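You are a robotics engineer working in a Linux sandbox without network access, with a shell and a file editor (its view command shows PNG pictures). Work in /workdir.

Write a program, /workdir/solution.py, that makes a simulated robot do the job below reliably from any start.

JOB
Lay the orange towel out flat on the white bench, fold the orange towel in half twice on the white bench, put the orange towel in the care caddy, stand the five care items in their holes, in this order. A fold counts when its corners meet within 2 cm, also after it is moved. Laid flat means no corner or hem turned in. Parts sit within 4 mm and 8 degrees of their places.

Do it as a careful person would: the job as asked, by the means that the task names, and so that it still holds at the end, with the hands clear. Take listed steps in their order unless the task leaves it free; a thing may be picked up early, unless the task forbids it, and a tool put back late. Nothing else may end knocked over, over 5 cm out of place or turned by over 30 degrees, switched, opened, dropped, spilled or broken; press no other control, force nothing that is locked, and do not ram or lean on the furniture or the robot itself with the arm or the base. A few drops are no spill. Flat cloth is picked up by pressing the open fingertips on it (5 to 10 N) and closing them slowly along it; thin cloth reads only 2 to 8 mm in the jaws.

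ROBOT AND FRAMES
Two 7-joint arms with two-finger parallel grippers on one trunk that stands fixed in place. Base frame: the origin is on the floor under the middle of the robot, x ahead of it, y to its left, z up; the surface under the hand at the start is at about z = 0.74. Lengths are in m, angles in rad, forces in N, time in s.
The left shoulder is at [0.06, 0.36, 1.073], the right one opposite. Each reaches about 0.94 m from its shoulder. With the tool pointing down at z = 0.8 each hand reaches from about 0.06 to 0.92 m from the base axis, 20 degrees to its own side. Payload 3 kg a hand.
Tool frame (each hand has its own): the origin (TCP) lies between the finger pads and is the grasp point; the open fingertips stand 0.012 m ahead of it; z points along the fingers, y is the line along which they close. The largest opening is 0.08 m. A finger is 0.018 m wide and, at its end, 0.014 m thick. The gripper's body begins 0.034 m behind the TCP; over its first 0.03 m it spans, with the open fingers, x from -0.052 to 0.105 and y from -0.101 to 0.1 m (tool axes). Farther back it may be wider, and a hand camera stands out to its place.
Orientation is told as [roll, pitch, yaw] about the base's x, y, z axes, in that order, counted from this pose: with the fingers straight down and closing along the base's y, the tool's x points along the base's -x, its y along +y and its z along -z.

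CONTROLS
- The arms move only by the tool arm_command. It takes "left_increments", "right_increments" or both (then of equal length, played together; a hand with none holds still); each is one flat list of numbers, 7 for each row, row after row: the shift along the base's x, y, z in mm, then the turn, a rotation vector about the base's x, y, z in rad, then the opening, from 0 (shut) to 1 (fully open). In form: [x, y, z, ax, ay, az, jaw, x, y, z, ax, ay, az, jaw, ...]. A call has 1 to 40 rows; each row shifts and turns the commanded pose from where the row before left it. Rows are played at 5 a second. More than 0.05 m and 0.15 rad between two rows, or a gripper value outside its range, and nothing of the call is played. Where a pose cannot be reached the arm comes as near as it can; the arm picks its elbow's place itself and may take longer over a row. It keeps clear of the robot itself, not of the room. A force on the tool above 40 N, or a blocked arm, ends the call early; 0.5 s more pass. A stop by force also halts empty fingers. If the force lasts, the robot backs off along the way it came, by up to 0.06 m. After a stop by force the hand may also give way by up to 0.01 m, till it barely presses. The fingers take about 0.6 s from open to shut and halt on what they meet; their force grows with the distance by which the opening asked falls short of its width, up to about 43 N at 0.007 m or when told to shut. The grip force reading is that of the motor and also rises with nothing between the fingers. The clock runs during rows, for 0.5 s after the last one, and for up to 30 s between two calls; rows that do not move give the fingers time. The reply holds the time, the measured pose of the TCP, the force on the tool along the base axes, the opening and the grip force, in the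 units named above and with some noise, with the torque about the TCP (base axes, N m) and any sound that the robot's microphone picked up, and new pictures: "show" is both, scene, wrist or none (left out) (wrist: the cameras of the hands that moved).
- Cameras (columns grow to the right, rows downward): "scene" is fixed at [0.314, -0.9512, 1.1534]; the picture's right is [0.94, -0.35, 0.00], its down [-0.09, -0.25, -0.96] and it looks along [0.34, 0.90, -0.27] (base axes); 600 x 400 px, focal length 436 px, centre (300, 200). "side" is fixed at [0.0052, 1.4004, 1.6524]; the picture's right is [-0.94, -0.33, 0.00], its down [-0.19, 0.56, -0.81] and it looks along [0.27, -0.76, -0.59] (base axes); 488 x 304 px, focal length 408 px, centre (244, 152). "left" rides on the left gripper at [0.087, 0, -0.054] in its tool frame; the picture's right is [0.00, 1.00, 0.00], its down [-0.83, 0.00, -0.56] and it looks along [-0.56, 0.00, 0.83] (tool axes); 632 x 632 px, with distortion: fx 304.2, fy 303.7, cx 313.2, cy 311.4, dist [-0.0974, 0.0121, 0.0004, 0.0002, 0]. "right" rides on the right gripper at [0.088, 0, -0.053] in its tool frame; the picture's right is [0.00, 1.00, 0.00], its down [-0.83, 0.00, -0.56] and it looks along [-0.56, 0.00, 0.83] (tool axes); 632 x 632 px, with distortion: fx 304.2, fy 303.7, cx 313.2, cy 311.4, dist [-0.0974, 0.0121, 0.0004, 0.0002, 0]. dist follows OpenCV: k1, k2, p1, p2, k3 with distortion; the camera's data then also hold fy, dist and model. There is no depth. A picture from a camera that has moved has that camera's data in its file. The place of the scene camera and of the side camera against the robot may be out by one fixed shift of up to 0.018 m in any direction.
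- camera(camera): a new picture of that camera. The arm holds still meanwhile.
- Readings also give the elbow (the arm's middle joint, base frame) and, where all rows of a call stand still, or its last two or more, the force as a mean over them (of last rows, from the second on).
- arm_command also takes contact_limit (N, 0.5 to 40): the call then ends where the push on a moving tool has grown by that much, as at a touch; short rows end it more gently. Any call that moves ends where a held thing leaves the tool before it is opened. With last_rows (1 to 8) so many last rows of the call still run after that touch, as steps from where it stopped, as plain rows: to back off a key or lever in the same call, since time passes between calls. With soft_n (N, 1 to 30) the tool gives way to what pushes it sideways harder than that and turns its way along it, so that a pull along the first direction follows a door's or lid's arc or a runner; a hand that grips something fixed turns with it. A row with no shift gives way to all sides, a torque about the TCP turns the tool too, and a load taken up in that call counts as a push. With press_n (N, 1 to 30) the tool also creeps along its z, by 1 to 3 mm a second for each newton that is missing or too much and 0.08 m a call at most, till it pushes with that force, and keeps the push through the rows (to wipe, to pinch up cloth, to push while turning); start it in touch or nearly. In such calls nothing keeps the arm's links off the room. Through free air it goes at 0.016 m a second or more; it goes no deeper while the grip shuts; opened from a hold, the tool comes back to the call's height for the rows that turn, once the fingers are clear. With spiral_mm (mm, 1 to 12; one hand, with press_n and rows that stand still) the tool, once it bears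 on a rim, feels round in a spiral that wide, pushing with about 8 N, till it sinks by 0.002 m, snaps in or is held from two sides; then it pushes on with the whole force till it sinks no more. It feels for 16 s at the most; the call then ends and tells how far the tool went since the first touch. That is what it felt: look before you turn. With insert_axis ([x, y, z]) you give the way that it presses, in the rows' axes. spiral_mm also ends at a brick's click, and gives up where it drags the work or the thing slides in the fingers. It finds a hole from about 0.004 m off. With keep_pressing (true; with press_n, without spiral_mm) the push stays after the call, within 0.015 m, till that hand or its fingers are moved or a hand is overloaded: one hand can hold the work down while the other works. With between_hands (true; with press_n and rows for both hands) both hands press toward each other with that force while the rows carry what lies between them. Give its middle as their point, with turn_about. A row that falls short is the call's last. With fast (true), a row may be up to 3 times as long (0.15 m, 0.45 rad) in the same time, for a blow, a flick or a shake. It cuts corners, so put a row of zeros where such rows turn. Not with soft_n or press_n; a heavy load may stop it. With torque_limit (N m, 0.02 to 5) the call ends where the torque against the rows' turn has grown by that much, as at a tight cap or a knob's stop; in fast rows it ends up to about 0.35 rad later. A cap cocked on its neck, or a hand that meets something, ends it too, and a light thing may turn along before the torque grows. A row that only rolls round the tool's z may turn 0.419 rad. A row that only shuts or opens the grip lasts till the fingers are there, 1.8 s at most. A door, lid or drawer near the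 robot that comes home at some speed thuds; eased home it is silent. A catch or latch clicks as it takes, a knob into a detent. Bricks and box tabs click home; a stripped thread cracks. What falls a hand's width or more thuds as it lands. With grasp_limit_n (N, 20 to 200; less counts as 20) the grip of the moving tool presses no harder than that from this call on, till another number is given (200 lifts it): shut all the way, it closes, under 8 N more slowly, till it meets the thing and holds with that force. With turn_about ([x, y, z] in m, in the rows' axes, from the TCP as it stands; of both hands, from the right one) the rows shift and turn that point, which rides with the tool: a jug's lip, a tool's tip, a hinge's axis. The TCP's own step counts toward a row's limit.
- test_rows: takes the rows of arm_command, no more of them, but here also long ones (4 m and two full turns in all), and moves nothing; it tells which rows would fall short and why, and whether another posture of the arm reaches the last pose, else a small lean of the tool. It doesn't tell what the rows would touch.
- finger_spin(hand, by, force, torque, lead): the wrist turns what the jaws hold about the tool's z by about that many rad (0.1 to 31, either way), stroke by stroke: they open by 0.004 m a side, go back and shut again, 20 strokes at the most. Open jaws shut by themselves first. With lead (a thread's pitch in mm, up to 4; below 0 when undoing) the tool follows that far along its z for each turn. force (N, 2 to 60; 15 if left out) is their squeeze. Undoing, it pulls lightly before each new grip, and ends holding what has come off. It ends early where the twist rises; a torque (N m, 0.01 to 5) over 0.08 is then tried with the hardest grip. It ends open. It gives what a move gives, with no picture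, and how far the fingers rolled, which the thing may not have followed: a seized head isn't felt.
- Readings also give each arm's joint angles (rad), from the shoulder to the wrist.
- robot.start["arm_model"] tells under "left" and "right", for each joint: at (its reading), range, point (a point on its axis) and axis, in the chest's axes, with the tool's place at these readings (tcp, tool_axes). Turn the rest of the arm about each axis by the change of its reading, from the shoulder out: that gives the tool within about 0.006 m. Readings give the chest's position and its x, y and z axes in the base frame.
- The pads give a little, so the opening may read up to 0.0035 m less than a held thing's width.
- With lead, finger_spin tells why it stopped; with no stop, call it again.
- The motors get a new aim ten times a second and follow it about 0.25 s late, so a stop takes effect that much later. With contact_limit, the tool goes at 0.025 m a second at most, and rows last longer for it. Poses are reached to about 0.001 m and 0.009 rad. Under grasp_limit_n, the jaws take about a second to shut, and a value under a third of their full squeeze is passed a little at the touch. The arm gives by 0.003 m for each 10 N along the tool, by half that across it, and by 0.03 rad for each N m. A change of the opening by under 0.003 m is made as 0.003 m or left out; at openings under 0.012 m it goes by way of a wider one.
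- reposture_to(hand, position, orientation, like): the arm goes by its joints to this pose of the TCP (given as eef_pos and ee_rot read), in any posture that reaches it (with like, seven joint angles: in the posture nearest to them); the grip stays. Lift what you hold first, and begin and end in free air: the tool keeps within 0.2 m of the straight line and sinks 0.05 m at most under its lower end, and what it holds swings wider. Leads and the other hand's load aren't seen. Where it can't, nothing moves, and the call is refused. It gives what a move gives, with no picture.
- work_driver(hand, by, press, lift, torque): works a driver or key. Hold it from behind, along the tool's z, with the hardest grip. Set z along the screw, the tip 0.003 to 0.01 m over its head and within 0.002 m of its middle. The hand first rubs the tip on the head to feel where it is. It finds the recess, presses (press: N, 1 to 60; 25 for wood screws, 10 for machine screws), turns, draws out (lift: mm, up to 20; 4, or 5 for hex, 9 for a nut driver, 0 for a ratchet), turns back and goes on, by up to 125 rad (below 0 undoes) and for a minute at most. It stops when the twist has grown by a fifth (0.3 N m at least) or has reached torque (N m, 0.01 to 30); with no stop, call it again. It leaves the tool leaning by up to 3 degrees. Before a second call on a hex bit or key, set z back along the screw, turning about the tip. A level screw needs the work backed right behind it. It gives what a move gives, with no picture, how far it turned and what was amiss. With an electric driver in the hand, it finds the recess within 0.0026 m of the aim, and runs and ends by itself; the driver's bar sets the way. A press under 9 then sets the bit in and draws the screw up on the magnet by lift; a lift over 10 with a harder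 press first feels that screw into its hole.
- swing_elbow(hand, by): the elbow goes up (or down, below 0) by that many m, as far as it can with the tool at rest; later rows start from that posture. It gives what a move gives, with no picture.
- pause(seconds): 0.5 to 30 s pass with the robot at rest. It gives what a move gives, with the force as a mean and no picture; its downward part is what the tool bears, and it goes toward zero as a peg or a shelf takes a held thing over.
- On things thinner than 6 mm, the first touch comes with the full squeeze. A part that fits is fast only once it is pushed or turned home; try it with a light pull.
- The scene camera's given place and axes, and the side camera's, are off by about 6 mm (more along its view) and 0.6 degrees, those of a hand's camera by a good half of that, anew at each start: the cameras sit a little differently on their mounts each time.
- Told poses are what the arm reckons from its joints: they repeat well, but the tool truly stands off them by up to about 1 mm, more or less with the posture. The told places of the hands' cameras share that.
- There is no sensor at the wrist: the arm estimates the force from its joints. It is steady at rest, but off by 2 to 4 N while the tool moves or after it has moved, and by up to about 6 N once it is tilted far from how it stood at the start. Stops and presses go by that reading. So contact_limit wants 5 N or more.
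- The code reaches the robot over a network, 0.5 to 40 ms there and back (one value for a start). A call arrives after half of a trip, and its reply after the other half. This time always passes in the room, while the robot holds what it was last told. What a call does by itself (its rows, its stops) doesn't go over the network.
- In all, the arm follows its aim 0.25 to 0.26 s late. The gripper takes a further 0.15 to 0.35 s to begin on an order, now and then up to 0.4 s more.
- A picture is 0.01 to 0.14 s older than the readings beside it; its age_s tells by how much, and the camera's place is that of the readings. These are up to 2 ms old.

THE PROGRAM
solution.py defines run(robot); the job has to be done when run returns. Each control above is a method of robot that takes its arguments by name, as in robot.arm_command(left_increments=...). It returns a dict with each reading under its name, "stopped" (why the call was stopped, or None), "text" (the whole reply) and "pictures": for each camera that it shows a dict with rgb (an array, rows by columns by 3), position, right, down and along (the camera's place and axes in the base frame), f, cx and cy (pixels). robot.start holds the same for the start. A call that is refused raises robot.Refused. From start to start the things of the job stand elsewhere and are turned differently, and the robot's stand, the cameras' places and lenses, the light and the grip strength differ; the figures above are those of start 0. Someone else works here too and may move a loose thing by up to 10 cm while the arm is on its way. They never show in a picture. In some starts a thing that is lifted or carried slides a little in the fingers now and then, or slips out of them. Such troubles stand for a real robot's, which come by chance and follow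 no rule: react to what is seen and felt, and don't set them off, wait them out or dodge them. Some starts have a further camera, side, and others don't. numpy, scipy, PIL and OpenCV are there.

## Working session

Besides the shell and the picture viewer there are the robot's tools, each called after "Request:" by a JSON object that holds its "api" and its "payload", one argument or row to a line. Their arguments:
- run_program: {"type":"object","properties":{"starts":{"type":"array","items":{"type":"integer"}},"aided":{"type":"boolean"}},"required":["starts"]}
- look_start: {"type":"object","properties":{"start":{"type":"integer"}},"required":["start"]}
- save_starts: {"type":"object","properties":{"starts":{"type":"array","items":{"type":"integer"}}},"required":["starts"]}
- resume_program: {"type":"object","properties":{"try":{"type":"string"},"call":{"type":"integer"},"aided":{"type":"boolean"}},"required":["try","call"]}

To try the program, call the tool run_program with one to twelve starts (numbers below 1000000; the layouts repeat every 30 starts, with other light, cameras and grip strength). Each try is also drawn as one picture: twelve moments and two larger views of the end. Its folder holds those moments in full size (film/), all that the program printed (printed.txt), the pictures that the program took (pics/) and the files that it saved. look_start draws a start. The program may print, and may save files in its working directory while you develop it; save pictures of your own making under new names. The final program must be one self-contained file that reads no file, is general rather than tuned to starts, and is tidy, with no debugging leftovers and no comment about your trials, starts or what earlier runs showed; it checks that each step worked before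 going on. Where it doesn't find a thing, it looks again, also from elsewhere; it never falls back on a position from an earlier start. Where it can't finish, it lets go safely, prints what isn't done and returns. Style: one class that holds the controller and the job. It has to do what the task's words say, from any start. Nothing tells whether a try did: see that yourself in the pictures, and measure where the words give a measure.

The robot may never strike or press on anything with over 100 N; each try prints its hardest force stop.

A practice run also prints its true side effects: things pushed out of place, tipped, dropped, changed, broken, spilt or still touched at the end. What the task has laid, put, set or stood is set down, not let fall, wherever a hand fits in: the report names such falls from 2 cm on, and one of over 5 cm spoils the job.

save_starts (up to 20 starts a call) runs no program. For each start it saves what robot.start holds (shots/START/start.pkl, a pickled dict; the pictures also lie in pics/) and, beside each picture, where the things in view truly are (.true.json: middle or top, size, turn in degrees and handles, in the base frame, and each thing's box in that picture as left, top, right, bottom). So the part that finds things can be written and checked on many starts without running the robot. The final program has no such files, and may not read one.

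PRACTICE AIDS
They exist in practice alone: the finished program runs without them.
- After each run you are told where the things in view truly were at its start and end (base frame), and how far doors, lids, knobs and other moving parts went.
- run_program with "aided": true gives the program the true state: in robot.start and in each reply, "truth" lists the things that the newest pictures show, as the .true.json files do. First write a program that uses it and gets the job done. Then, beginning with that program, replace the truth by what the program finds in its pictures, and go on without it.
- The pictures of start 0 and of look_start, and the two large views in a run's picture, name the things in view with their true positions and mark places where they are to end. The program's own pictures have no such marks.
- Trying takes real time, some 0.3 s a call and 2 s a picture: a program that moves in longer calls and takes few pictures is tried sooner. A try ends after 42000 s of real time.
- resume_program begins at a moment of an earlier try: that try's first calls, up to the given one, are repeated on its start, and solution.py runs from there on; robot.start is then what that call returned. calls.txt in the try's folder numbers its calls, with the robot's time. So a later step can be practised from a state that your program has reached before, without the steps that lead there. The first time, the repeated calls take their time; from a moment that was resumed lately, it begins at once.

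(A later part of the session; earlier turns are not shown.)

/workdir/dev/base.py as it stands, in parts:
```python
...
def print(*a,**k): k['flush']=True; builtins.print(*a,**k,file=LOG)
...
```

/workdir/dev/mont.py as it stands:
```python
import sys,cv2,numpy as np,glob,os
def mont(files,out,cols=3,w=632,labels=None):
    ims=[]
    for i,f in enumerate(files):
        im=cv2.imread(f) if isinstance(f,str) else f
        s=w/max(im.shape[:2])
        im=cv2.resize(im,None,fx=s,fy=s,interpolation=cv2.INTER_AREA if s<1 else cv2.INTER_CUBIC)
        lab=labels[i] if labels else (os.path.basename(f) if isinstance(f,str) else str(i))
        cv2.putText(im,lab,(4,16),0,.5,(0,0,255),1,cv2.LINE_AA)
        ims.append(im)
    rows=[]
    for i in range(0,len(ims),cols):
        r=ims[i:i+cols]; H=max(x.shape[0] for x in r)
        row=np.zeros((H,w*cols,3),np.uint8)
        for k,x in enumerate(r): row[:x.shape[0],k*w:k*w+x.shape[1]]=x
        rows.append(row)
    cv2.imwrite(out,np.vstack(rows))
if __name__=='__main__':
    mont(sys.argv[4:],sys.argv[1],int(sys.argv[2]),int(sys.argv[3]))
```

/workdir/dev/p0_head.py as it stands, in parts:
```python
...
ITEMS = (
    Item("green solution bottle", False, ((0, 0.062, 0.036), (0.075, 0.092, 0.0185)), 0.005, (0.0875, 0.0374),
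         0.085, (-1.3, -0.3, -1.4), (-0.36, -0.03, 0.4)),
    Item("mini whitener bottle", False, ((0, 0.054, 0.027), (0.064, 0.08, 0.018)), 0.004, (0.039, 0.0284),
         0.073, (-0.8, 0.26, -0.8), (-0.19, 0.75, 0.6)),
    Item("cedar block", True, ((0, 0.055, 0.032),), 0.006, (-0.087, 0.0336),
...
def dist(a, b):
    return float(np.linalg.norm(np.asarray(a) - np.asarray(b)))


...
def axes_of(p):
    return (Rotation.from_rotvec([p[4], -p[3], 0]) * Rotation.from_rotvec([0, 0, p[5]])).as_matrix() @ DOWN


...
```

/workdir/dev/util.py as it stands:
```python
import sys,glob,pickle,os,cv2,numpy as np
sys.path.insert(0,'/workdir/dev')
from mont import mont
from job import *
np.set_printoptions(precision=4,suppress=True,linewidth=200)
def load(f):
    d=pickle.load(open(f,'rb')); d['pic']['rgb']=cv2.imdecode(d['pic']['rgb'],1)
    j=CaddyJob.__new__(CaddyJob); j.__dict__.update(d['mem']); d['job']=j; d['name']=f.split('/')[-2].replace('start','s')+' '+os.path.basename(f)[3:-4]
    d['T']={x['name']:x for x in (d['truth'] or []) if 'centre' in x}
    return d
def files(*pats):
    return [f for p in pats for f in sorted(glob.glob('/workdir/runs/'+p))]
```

View /workdir/v/a.png

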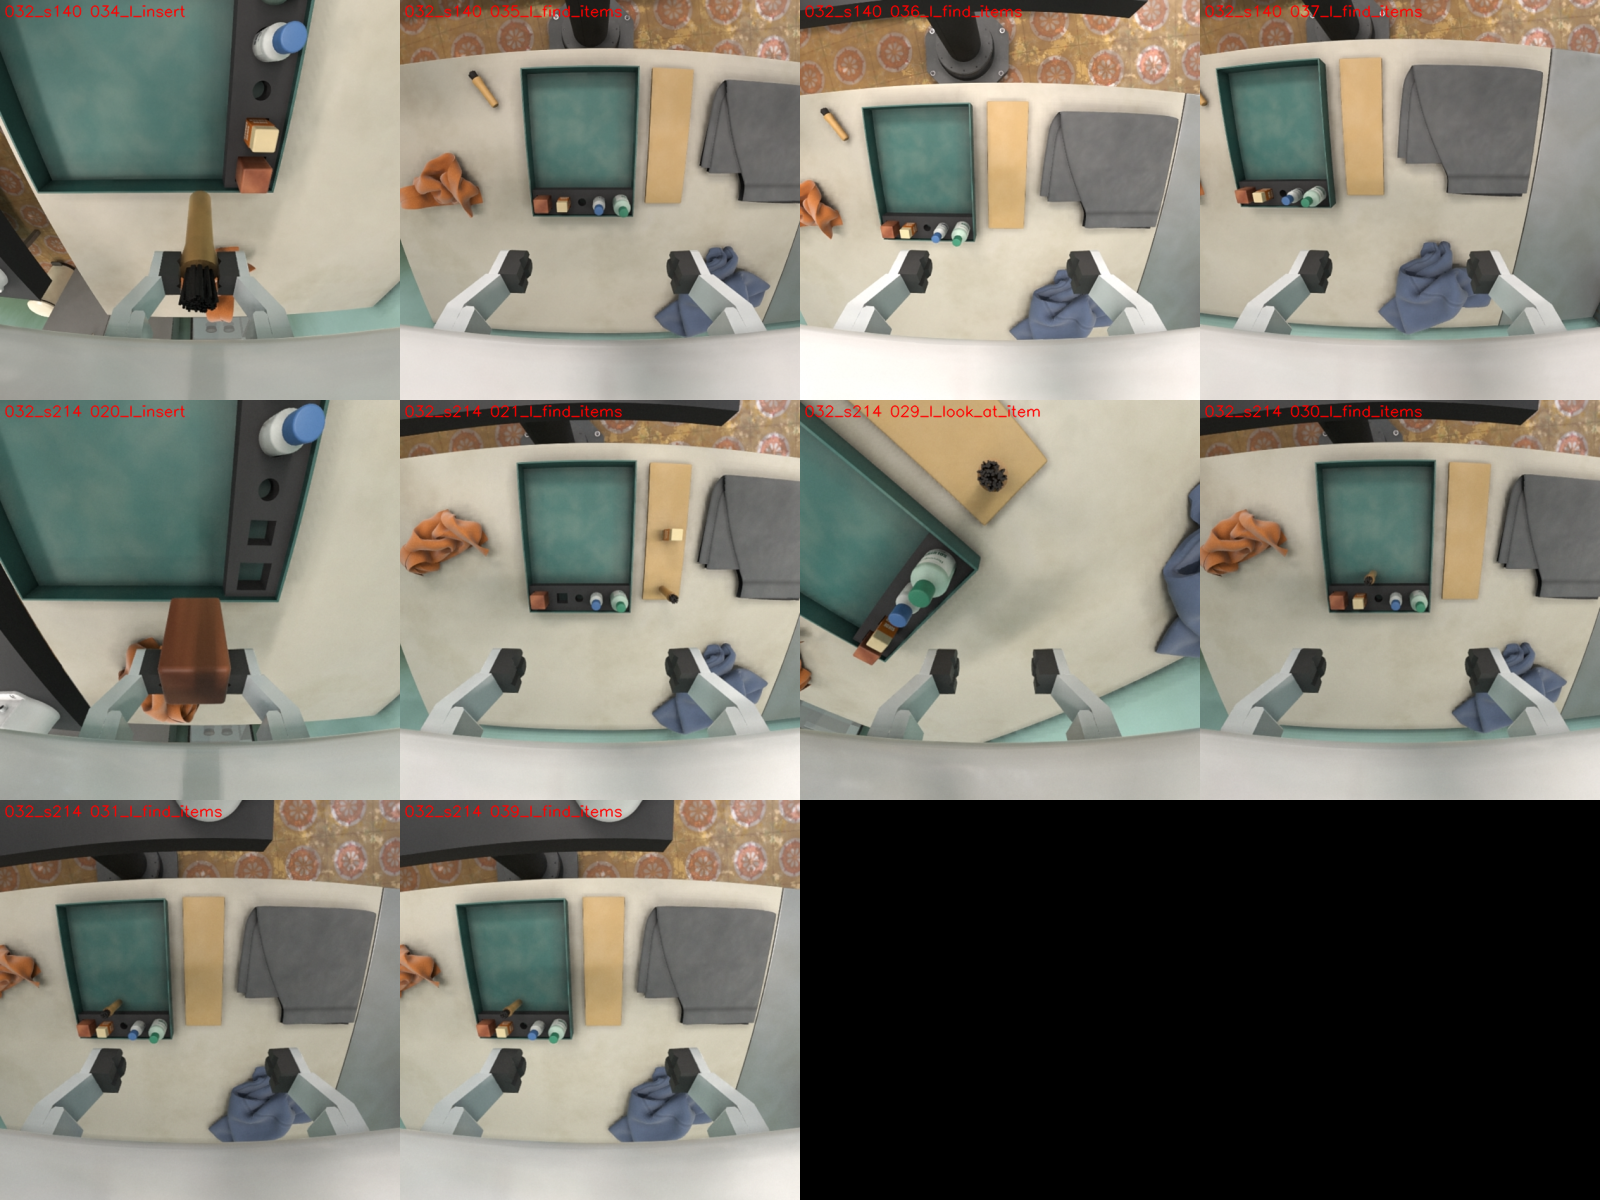

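```bash
cd /workdir/dev; cat > t11.py <<'E'
from util import *
for f in files(*sys.argv[1:]):
    d=load(f); h=d['hand']; at=d['poses'][h]
    best=min((dist(d['T'][i.name]['centre'],at[:3]),k) for k,i in enumerate(ITEMS) if i.name in d['T']); it=ITEMS[best[1]]; t=d['T'][it.name]
    loc=(np.array(t['centre'])-at[:3])@axes_of(at)-[0,0,it.parts[-1][1]/2-it.grip]
    if t['tilt']>1 or np.abs(loc).max()>0.0025: print(d['name'],it.name[:5],(1000*loc).round(1),'tilt',t['tilt'],'w',d['widths'][h])
    else: print('.',end='')
E
python3 t11.py '03[12]*/my_*insert*'
```

```text
.031_s14 015_l_insert mini  [ 0.5 -0.2 -3.8] tilt 0 w 0.0182
031_s14 020_r_insert cedar [-0.6  0.3 -9.9] tilt 1 w 0.0319
......031_s5 030_l_insert round [ 0.5 -0.2 -2.6] tilt 1 w 0.0198
.031_s6 024_l_insert mini  [-0.   0.4 -4.4] tilt 0 w 0.0182
031_s6 029_l_insert cedar [ 0.5 -0.5 -4.1] tilt 0 w 0.032
.031_s6 039_l_insert round [ 1.6 -0.4 -3.1] tilt 0 w 0.0198
..032_s100 020_l_insert cedar [ 1.3  0.4 -3.2] tilt 1 w 0.0318
......032_s113 038_l_insert round [ 0.3  0.4 -5. ] tilt 2 w 0.0199
...032_s140 025_l_insert suede [ 2.8  0.4 -0.6] tilt 0 w 0.0211
032_s140 034_l_insert round [ 2.5  0.1 -1.4] tilt 1 w 0.0199
...032_s173 025_l_insert suede [ -3.1  -0.6 105.1] tilt 0 w 0.0211
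.032_s173 035_l_insert round [ 0.1  0.4 -2.1] tilt 2 w 0.0198
......032_s232 020_l_insert cedar [-0.5 -0.1 -2.8] tilt 0 w 0.0318
............
```

```bash
cd /workdir/dev; ls; wc -l p[0-9]_*.py; cat p0_head.py p1_motion.py
```

```text
base.py
build.sh
e1.py
e10.py
e11.py
e12.py
e13.py
e14.py
e15.py
e2.py
e3.py
e4.py
e5.py
e6.py
e7.py
e8.py
e9.py
hooks.py
job.py
kin.py
last.sh
lg.py
lr.sh
mem.py
mont.py
old_p2_v1.txt
p0_head.py
p1_motion.py
p2_towel.py
p5_items.py
p9_tail.py
seq.py
show.py
t1.py
t10.py
t11.py
t2.py
t3.py
t4.py
t5.py
t6.py
t7.py
t8.py
t9.py
util.py
vis.py
  106 p0_head.py
  258 p1_motion.py
  296 p2_towel.py
  302 p5_items.py
    7 p9_tail.py
  969 total
"""Lay the orange towel flat, fold it twice, put it in the care caddy, and stand the care items in their holes."""
from collections import namedtuple
from itertools import combinations, permutations, product

import cv2
import numpy as np
from scipy.ndimage import gaussian_filter1d
from scipy.spatial.transform import Rotation

HANDS = ("left", "right")
OTHER = {"left": "right", "right": "left"}
SIDE = {"left": 1.0, "right": -1.0}
DOWN = np.diag([-1.0, 1.0, -1.0])       # tool axes with the fingers straight down
OPEN = 0.08                             # widest opening of the jaws
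TIP = 0.012                             # fingertips ahead of the TCP
BENCH_Z, BOARD_Z = 0.74, 0.748
CAMERA = np.array([0.087, 0.0, -0.054])  # a hand camera's place in its tool's axes
PIXEL = 0.001                           # cell of the top-down maps

TOWEL_LONG, TOWEL_SHORT = 0.378, 0.27
FROM_CORNER, FROM_HEM = 0.016, 0.012    # where a corner is pinched
SWEEP = 0.045                           # an opened hand brushes this far over the hem that it held

CADDY_SIZE = (0.316, 0.236)
CADDY_HEIGHT = 0.036
FLOOR_Z, RACK_Z = 0.744, 0.77           # the caddy's floor and the top of its rack
RACK_ALONG = (0.0958, 0.155)            # near and far side of the rack, from the caddy's middle
HOLE_ALONG = 0.1253

# parts: (from, to, width) up from the foot; grip: TCP under the top; hole: its place across the caddy and its width;
# mark: height of the telltale patch; low, high: that patch's log(red / green), log(blue / green) and log(brightness)
Item = namedtuple("Item", "name square parts grip hole mark low high")
ITEMS = (
    Item("green solution bottle", False, ((0, 0.062, 0.036), (0.075, 0.092, 0.0185)), 0.005, (0.0875, 0.0374),
         0.085, (-1.3, -0.3, -1.4), (-0.36, -0.03, 0.4)),
    Item("mini whitener bottle", False, ((0, 0.054, 0.027), (0.064, 0.08, 0.018)), 0.004, (0.039, 0.0284),
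         0.073, (-0.8, 0.26, -0.8), (-0.19, 0.75, 0.6)),
    Item("cedar block", True, ((0, 0.055, 0.032),), 0.006, (-0.087, 0.0336),
         0.054, (0.25, -0.24, -0.45), (0.62, -0.03, 0.4)),
    Item("suede eraser", True, ((0.012, 0.05, 0.023), (0, 0.062, 0.022)), 0.008, (-0.039, 0.0244),
         0.06, (0.015, -0.2, -0.2), (0.11, -0.095, 0.7)),
    Item("round dauber brush", False, ((0, 0.052, 0.0165), (0.058, 0.068, 0.021), (0.068, 0.085, 0.017)), 0.014,
         (0.0, 0.0186), 0.079, (-0.2, -0.3, -5.0), (0.3, 0.3, -0.9)),
)
BRUSH = ITEMS[-1]


def unit(v):
    v = np.asarray(v, float)
    return v / max(np.linalg.norm(v), 1e-9)


def dist(a, b):
    return float(np.linalg.norm(np.asarray(a) - np.asarray(b)))


def cross(a, b):
    return a[..., 0] * b[..., 1] - a[..., 1] * b[..., 0]


def perp(v):
    return np.array([-v[1], v[0]])


def heading(v):
    return float(np.arctan2(v[1], v[0]))


def toward(angle):
    return np.array([np.cos(angle), np.sin(angle)])


def wrap(angle, period=2 * np.pi):
    return (angle + period / 2) % period - period / 2


def pose(xy, z, yaw=0.0, lean=(0.0, 0.0)):
    """A tool pose: place, the way the fingers lean (a level vector, its length in rad) and yaw."""
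    return np.array([xy[0], xy[1], z, lean[0], lean[1], yaw], float)


def tilted(xy, z, yaw, tilt):
    """A pose turned about the line that the jaws close on; a positive tilt lowers the camera."""
    return pose(xy, z, yaw, tilt * toward(yaw))


def axes_of(p):
    return (Rotation.from_rotvec([p[4], -p[3], 0]) * Rotation.from_rotvec([0, 0, p[5]])).as_matrix() @ DOWN


class Unfinished(Exception):
    """A step of the job could not be done."""


class CaddyJob:
    def __init__(self, robot):
        self.robot = robot
        self.state = dict(robot.start)
        self.jaw = {h: min(self.width(h), OPEN) for h in HANDS}
        self.shoulder = {h: np.add(self.state["chest position"], robot.start["arm_model"][h]["point"][1])
                         for h in HANDS}
        self.mount = {h: np.zeros(3) for h in HANDS}    # true less told place of a hand camera, in its own axes
        self.twist = {h: 0.0 for h in HANDS}            # yaw of a hand less the heading of the hem that it holds
        self.near_x = self.right_y = None               # edges of the bench
        self.caddy = None

    # ------------------------------------------------------------------ moving

    def call(self, control, **arguments):
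        reply = getattr(self.robot, control)(**arguments)
        self.state.update(reply)
        return reply

    def width(self, hand):
        return self.state[hand + "_gripper_width"]

    def azimuth(self, hand, xy):
        return heading(np.asarray(xy[:2]) - self.shoulder[hand][:2])

    def middle_yaw(self, hand, xy):
        """The yaw at which the last joint stands in the middle of its range."""
        return self.azimuth(hand, xy) - SIDE[hand] * np.pi / 4

    def here(self, hand):
        place = np.array(self.state[hand + "_eef_pos"], float)
        axes = Rotation.from_euler("xyz", self.state[hand + "_ee_rot"]).as_matrix() @ DOWN
        lean = unit(axes[:2, 2]) * np.arccos(np.clip(-axes[2, 2], -1, 1))
        upright = Rotation.from_rotvec([-lean[1], lean[0], 0]).as_matrix() @ axes
        middle = self.middle_yaw(hand, place)
        return pose(place, place[2], middle + wrap(heading(-upright[:2, 0]) - middle), lean)

    def yaw_for(self, hand, xy, closing, like=None):
        """The yaw that closes the jaws along a line: of the two, the one nearer to `like`."""
        like = self.azimuth(hand, xy) if like is None else like
        return like + wrap(heading(closing) - np.pi / 2 - like, np.pi)

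    def allowed_yaw(self, hand, xy, yaw):
        middle = self.middle_yaw(hand, xy)
        return float(np.clip(yaw, middle - 2.5, middle + 2.5))

    def stretch(self, hand, xy, z, lean=0.0):
        """Distance from shoulder to wrist with the fingers leaning outward by that angle."""
        out = dist(xy[:2], self.shoulder[hand][:2]) - 0.207 * np.sin(lean) - 0.088 * np.cos(lean)
        up = z - self.shoulder[hand][2] + 0.207 * np.cos(lean) - 0.088 * np.sin(lean)
        return float(np.hypot(out, up))

    def reaches(self, hand, xy):
        """Whether the hand can stand upright on the bench there."""
        return 0.215 < self.stretch(hand, xy, BENCH_Z + TIP) < 0.708

    def aloft(self, hand, xy, z, yaw, lean=0.0):
        """A pose in the air, leaning as far as the reach needs."""
        limit = 0.675 if z > BENCH_Z + 0.06 else 0.708
        while lean < 0.7 and self.stretch(hand, xy, z, lean) > limit:
            lean += 0.02
        while lean > -0.5 and self.stretch(hand, xy, z, lean) < 0.225:
            lean -= 0.02
        return pose(xy, z, self.allowed_yaw(hand, xy, yaw), lean * toward(self.azimuth(hand, xy)))

    def play(self, rows, **options):
        """Plays rows for one or both hands; False if a call was stopped."""
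        for hand in rows:
            rows[hand] = [[*row[:6], min(row[6] / OPEN, 1.0)] for row in rows[hand]]
        for first in range(0, len(next(iter(rows.values()))), 40):
            lists = {h + "_increments": [float(v) for row in rows[h][first:first + 40] for v in row] for h in rows}
            if self.call("arm_command", **lists, **options)["stopped"]:
                return False
        return True

    def move(self, paths, step=0.045, rest=0, **options):
        """Takes hands through equally many poses each, in step; True if they all arrived."""
        rows = {h: [] for h in paths}
        at = {h: self.here(h) for h in paths}
        for goals in zip(*paths.values()):
            legs = {h: goal - at[h] for h, goal in zip(paths, goals)}
            count = max(max(np.linalg.norm(d[:3]) / step, (np.linalg.norm(d[3:5]) + abs(d[5])) / 0.14)
                        for d in legs.values())
            count = max(int(np.ceil(count)), 1)
            for h, leg in legs.items():
                for _ in range(count):
                    before, at[h] = at[h], at[h] + leg / count
                    turn = Rotation.from_matrix(axes_of(at[h]) @ axes_of(before).T).as_rotvec()
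                    rows[h].append([*(1000 * leg[:3] / count), *turn, self.jaw[h]])
        for h in paths:
            rows[h] += [[0] * 6 + [self.jaw[h]]] * rest
        return self.play(rows, **options) and all(
            dist(self.here(h)[:3], at[h][:3]) < 0.01 and dist(self.here(h)[3:], at[h][3:]) < 0.1 for h in paths)

    def go(self, hand, *poses, **options):
        return self.move({hand: poses}, **options)

    def raised(self, hand, by):
        return self.here(hand) + [0, 0, by, 0, 0, 0]

    def travel(self, hand, goal, height=BENCH_Z + 0.18):
        """Up to a safe height, across, and down to the goal."""
        start = self.here(hand)
        over = max(height, min(start[2], goal[2]))
        poses = [goal]
        if dist(start[:2], goal[:2]) > 0.03:
            poses = [np.r_[p[:2], over, p[3:]] for p in (start, goal) if p[2] < over - 0.005] + poses
        return self.go(hand, *poses)

    def set_jaws(self, hands, opening, rest=1):
        for hand in hands:
            self.jaw[hand] = opening
        self.play({hand: [[0] * 6 + [opening]] * (1 + rest) for hand in hands})

    def park(self, hand, far=False):
        """Takes a hand up and to its own side, out of the other's way."""
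        goal = pose((0.42, -0.52 if hand == "right" else 0.66 if far else 0.3), 1.1)
        if dist(self.here(hand), goal) > 0.03:
            self.travel(hand, goal)

    # ------------------------------------------------------------------ seeing

    def snap(self, hand):
        picture = dict(self.call("camera", camera=hand)["pictures"][hand])
        picture["axes"] = np.array([picture["right"], picture["down"], picture["along"]], float)
        picture["position"] = picture["position"] + self.mount[hand] @ picture["axes"]
        picture["lens"] = np.array([[picture["f"], 0, picture["cx"] - 0.5],
                                    [0, picture.get("fy", picture["f"]), picture["cy"] - 0.5], [0, 0, 1]])
        picture["dist"] = np.array(picture.get("dist", np.zeros(5)), float)
        return picture

    def look_down(self, hand, xy, height):
        """A picture from above, with the point in the middle of the part that the fingers leave free."""
        self.jaw[hand] = OPEN
        self.travel(hand, pose((xy[0] + 0.06, xy[1]), BENCH_Z + height - 0.03, 0.0, (-0.3, 0.0)))
        return self.snap(hand)

    @staticmethod
    def project(picture, points):
        """Pixels of points in the base frame; far outside the picture for those that it cannot show."""
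        local = (np.asarray(points, float) - picture["position"]) @ picture["axes"].T
        depth = np.maximum(local[..., 2], 1e-3)
        x, y = local[..., 0] / depth, local[..., 1] / depth
        k1, k2, p1, p2, k3 = picture["dist"]
        r2 = np.minimum(x * x + y * y, 3.5)
        gain = 1 + r2 * (k1 + r2 * (k2 + r2 * k3))
        u = x * gain + 2 * p1 * x * y + p2 * (r2 + 2 * x * x)
        v = y * gain + 2 * p2 * x * y + p1 * (r2 + 2 * y * y)
        lens = picture["lens"]
        return np.stack([lens[0, 0] * u + lens[0, 2], lens[1, 1] * v + lens[1, 2]], -1)

    def pixels(self, picture, points):
        return np.clip(np.rint(self.project(picture, points)), 0, len(picture["rgb"]) - 1).astype(int)

    @staticmethod
    def sight_lines(picture, pixels):
        """Directions of pixels in the camera's axes, at unit depth."""
        flat = cv2.undistortPointsIter(np.array(pixels, float).reshape(-1, 1, 2), picture["lens"], picture["dist"],
                                       None, None, (cv2.TERM_CRITERIA_COUNT, 30, 0))[:, 0]
        return np.c_[flat, np.ones(len(flat))]

    def top_down(self, picture, low, high, z, image=None, cell=PIXEL):
        """The picture laid on a level plane between two corners: rows run along x, columns along y."""
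        x, y = np.meshgrid(np.arange(low[0], high[0], cell), np.arange(low[1], high[1], cell), indexing="ij")
        pixels = self.project(picture, np.stack([x, y, np.full_like(x, z)], -1)).astype(np.float32)
        return cv2.remap(picture["rgb"] if image is None else image, pixels[..., 0], pixels[..., 1], cv2.INTER_LINEAR)

    @staticmethod
    def balanced(picture):
        """The picture's colours as parts of the bench's white."""
        rgb = cv2.GaussianBlur(picture["rgb"], (0, 0), 0.8).astype(np.float32) + 3
        free = rgb[:380].reshape(-1, 3)
        return rgb / np.median(free[free.min(1) > np.percentile(free.min(1), 70)], axis=0)

    @staticmethod
    def largest(mask):
        count, labels, stats, _ = cv2.connectedComponentsWithStats(mask.astype(np.uint8))
        return labels == 1 + np.argmax(stats[1:, 4]) if count > 1 else np.zeros(mask.shape, bool)

    @staticmethod
    def opened(mask, size):
        disc = cv2.getStructuringElement(cv2.MORPH_ELLIPSE, (size, size))
        return cv2.morphologyEx(mask.astype(np.uint8), cv2.MORPH_OPEN, disc) > 0

    @staticmethod
    def closed(mask, size):
        disc = cv2.getStructuringElement(cv2.MORPH_ELLIPSE, (size, size))
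        return cv2.morphologyEx(mask.astype(np.uint8), cv2.MORPH_CLOSE, disc) > 0

    def calibrate(self, hand, picture):
        """Finds how the camera sits on its mount from where it shows the black pads of the open fingers."""
        value = cv2.GaussianBlur(picture["rgb"], (0, 0), 1).max(2).astype(float)
        pads = []
        for left in (110, 370):
            window = value[350:510, left:left + 160]
            dark, light = np.percentile(window, [5, 50])
            rows, columns = np.nonzero(self.largest(self.opened(window < 0.6 * dark + 0.4 * light, 5)))
            pads.append((left + columns.mean(), 350 + rows.mean(), len(rows)))
        pads = np.array(pads)
        lines = self.sight_lines(picture, pads[:, :2])
        spacing = lines[1, 0] - lines[0, 0]
        fill = pads[:, 2] / spacing ** 2 / (picture["f"] / 304.2) ** 2
        if np.abs(fill / 3400 - 1).max() > 0.1 or abs(lines[1, 1] - lines[0, 1]) > 0.02:
            return False
        self.mount[hand] = 0.094 * np.array([0.0, 0.417, 1.0]) - 0.094 * 0.945 / spacing * lines.mean(0)
        return True

    def find_bench(self, picture):
        """The near and the right edge of the bench top."""
        low = np.array([0.1, -0.85])
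        view = cv2.GaussianBlur(self.top_down(picture, low, (0.8, 0.0), BENCH_Z), (0, 0), 1.5).astype(float) + 1
        value = view.mean(2)
        tint = view / value[..., None]
        pale = (value > 0.8 * np.percentile(value, 85)) & (np.ptp(tint, axis=2) < 0.35)
        white, level = np.median(tint[pale], axis=0), np.median(value[pale])
        top = self.largest(self.opened((np.abs(tint - white).max(2) < 0.09) & (value > 0.62 * level), 15))
        across, along = top.sum(1) > 100, top.sum(0) > 100
        if not (across.any() and along.any()):
            return False
        self.near_x = low[0] + PIXEL * np.percentile(top[:, along].argmax(0), 30)
        self.right_y = low[1] + PIXEL * np.percentile(top[across].argmax(1), 30)
        return True

    def find_caddy(self, picture):
        """Middle and direction of the caddy, from the teal that the picture shows both at its foot and at its rim."""
        low, high = np.array([self.near_x, self.right_y]), (self.near_x + 0.7, self.right_y + 1.0)
        rgb = 150 * self.balanced(picture)
        teal = (rgb[..., 1] > 1.17 * rgb[..., 0]) & (rgb[..., 1] > 0.85 * rgb[..., 2]) & (rgb[..., 0] < 100)
        tray = self.closed(self.largest(self.opened(teal, 3)), 5) | self.opened(rgb.max(2) < 75, 3)
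        tray[380:] = False
        tray = (255 * tray).astype(np.uint8)
        both = [self.top_down(picture, low, high, BENCH_Z + z, tray) > 127 for z in (0.0, CADDY_HEIGHT)]
        cells = np.argwhere(self.largest(self.opened(self.closed(both[0] & both[1], 9), 15)))
        if len(cells) < 100:
            return False
        middle, sides, angle = cv2.minAreaRect(cells.astype(np.float32))
        if np.abs(PIXEL * np.sort(sides)[::-1] - CADDY_SIZE).max() > 0.015:
            return False
        angle = wrap(np.radians(angle) + (0 if sides[0] > sides[1] else np.pi / 2), np.pi)
        self.caddy = {"middle": low + PIXEL * np.array(middle), "along": toward(angle)}
        return True

    def caddy_point(self, along, across):
        return self.caddy["middle"] + along * self.caddy["along"] + across * perp(self.caddy["along"])

    def wall_y(self):
        """How far the caddy stands out to the right."""
        return min(self.caddy_point(s * CADDY_SIZE[0] / 2, -CADDY_SIZE[1] / 2)[1] for s in (-1, 1))

    def look_for_caddy(self):
        for dx, dy in ((0.2, 0.58), (0.25, 0.45), (0.15, 0.7), (0.3, 0.35)):
            if self.find_caddy(self.look_down("left", (self.near_x + dx, self.right_y + dy), 0.42)):
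                return
        raise Unfinished("the caddy was not found")

    def look_for_bench(self):
        if not any(self.find_bench(self.look_down("right", xy, 0.5)) for xy in ((0.5, -0.3), (0.42, -0.4), (0.55, -0.15))):
            raise Unfinished("the bench was not found")

    def survey(self):
        """Calibrates both hand cameras over bare bench, and finds the bench and the caddy."""
        self.park("left")
        self.look_for_bench()
        for hand, across, look in (("right", 0.28, self.look_for_bench), ("left", 0.6, self.look_for_caddy)):
            for dx, dy in ((0.0, 0.0), (0.02, -0.07), (0.02, 0.07)):
                self.travel(hand, tilted((self.near_x + 0.36 + dx, self.right_y + across + dy), 0.9, 0.0, -0.15))
                if self.calibrate(hand, self.snap(hand)):
                    break
            look()
            self.park(hand)
```

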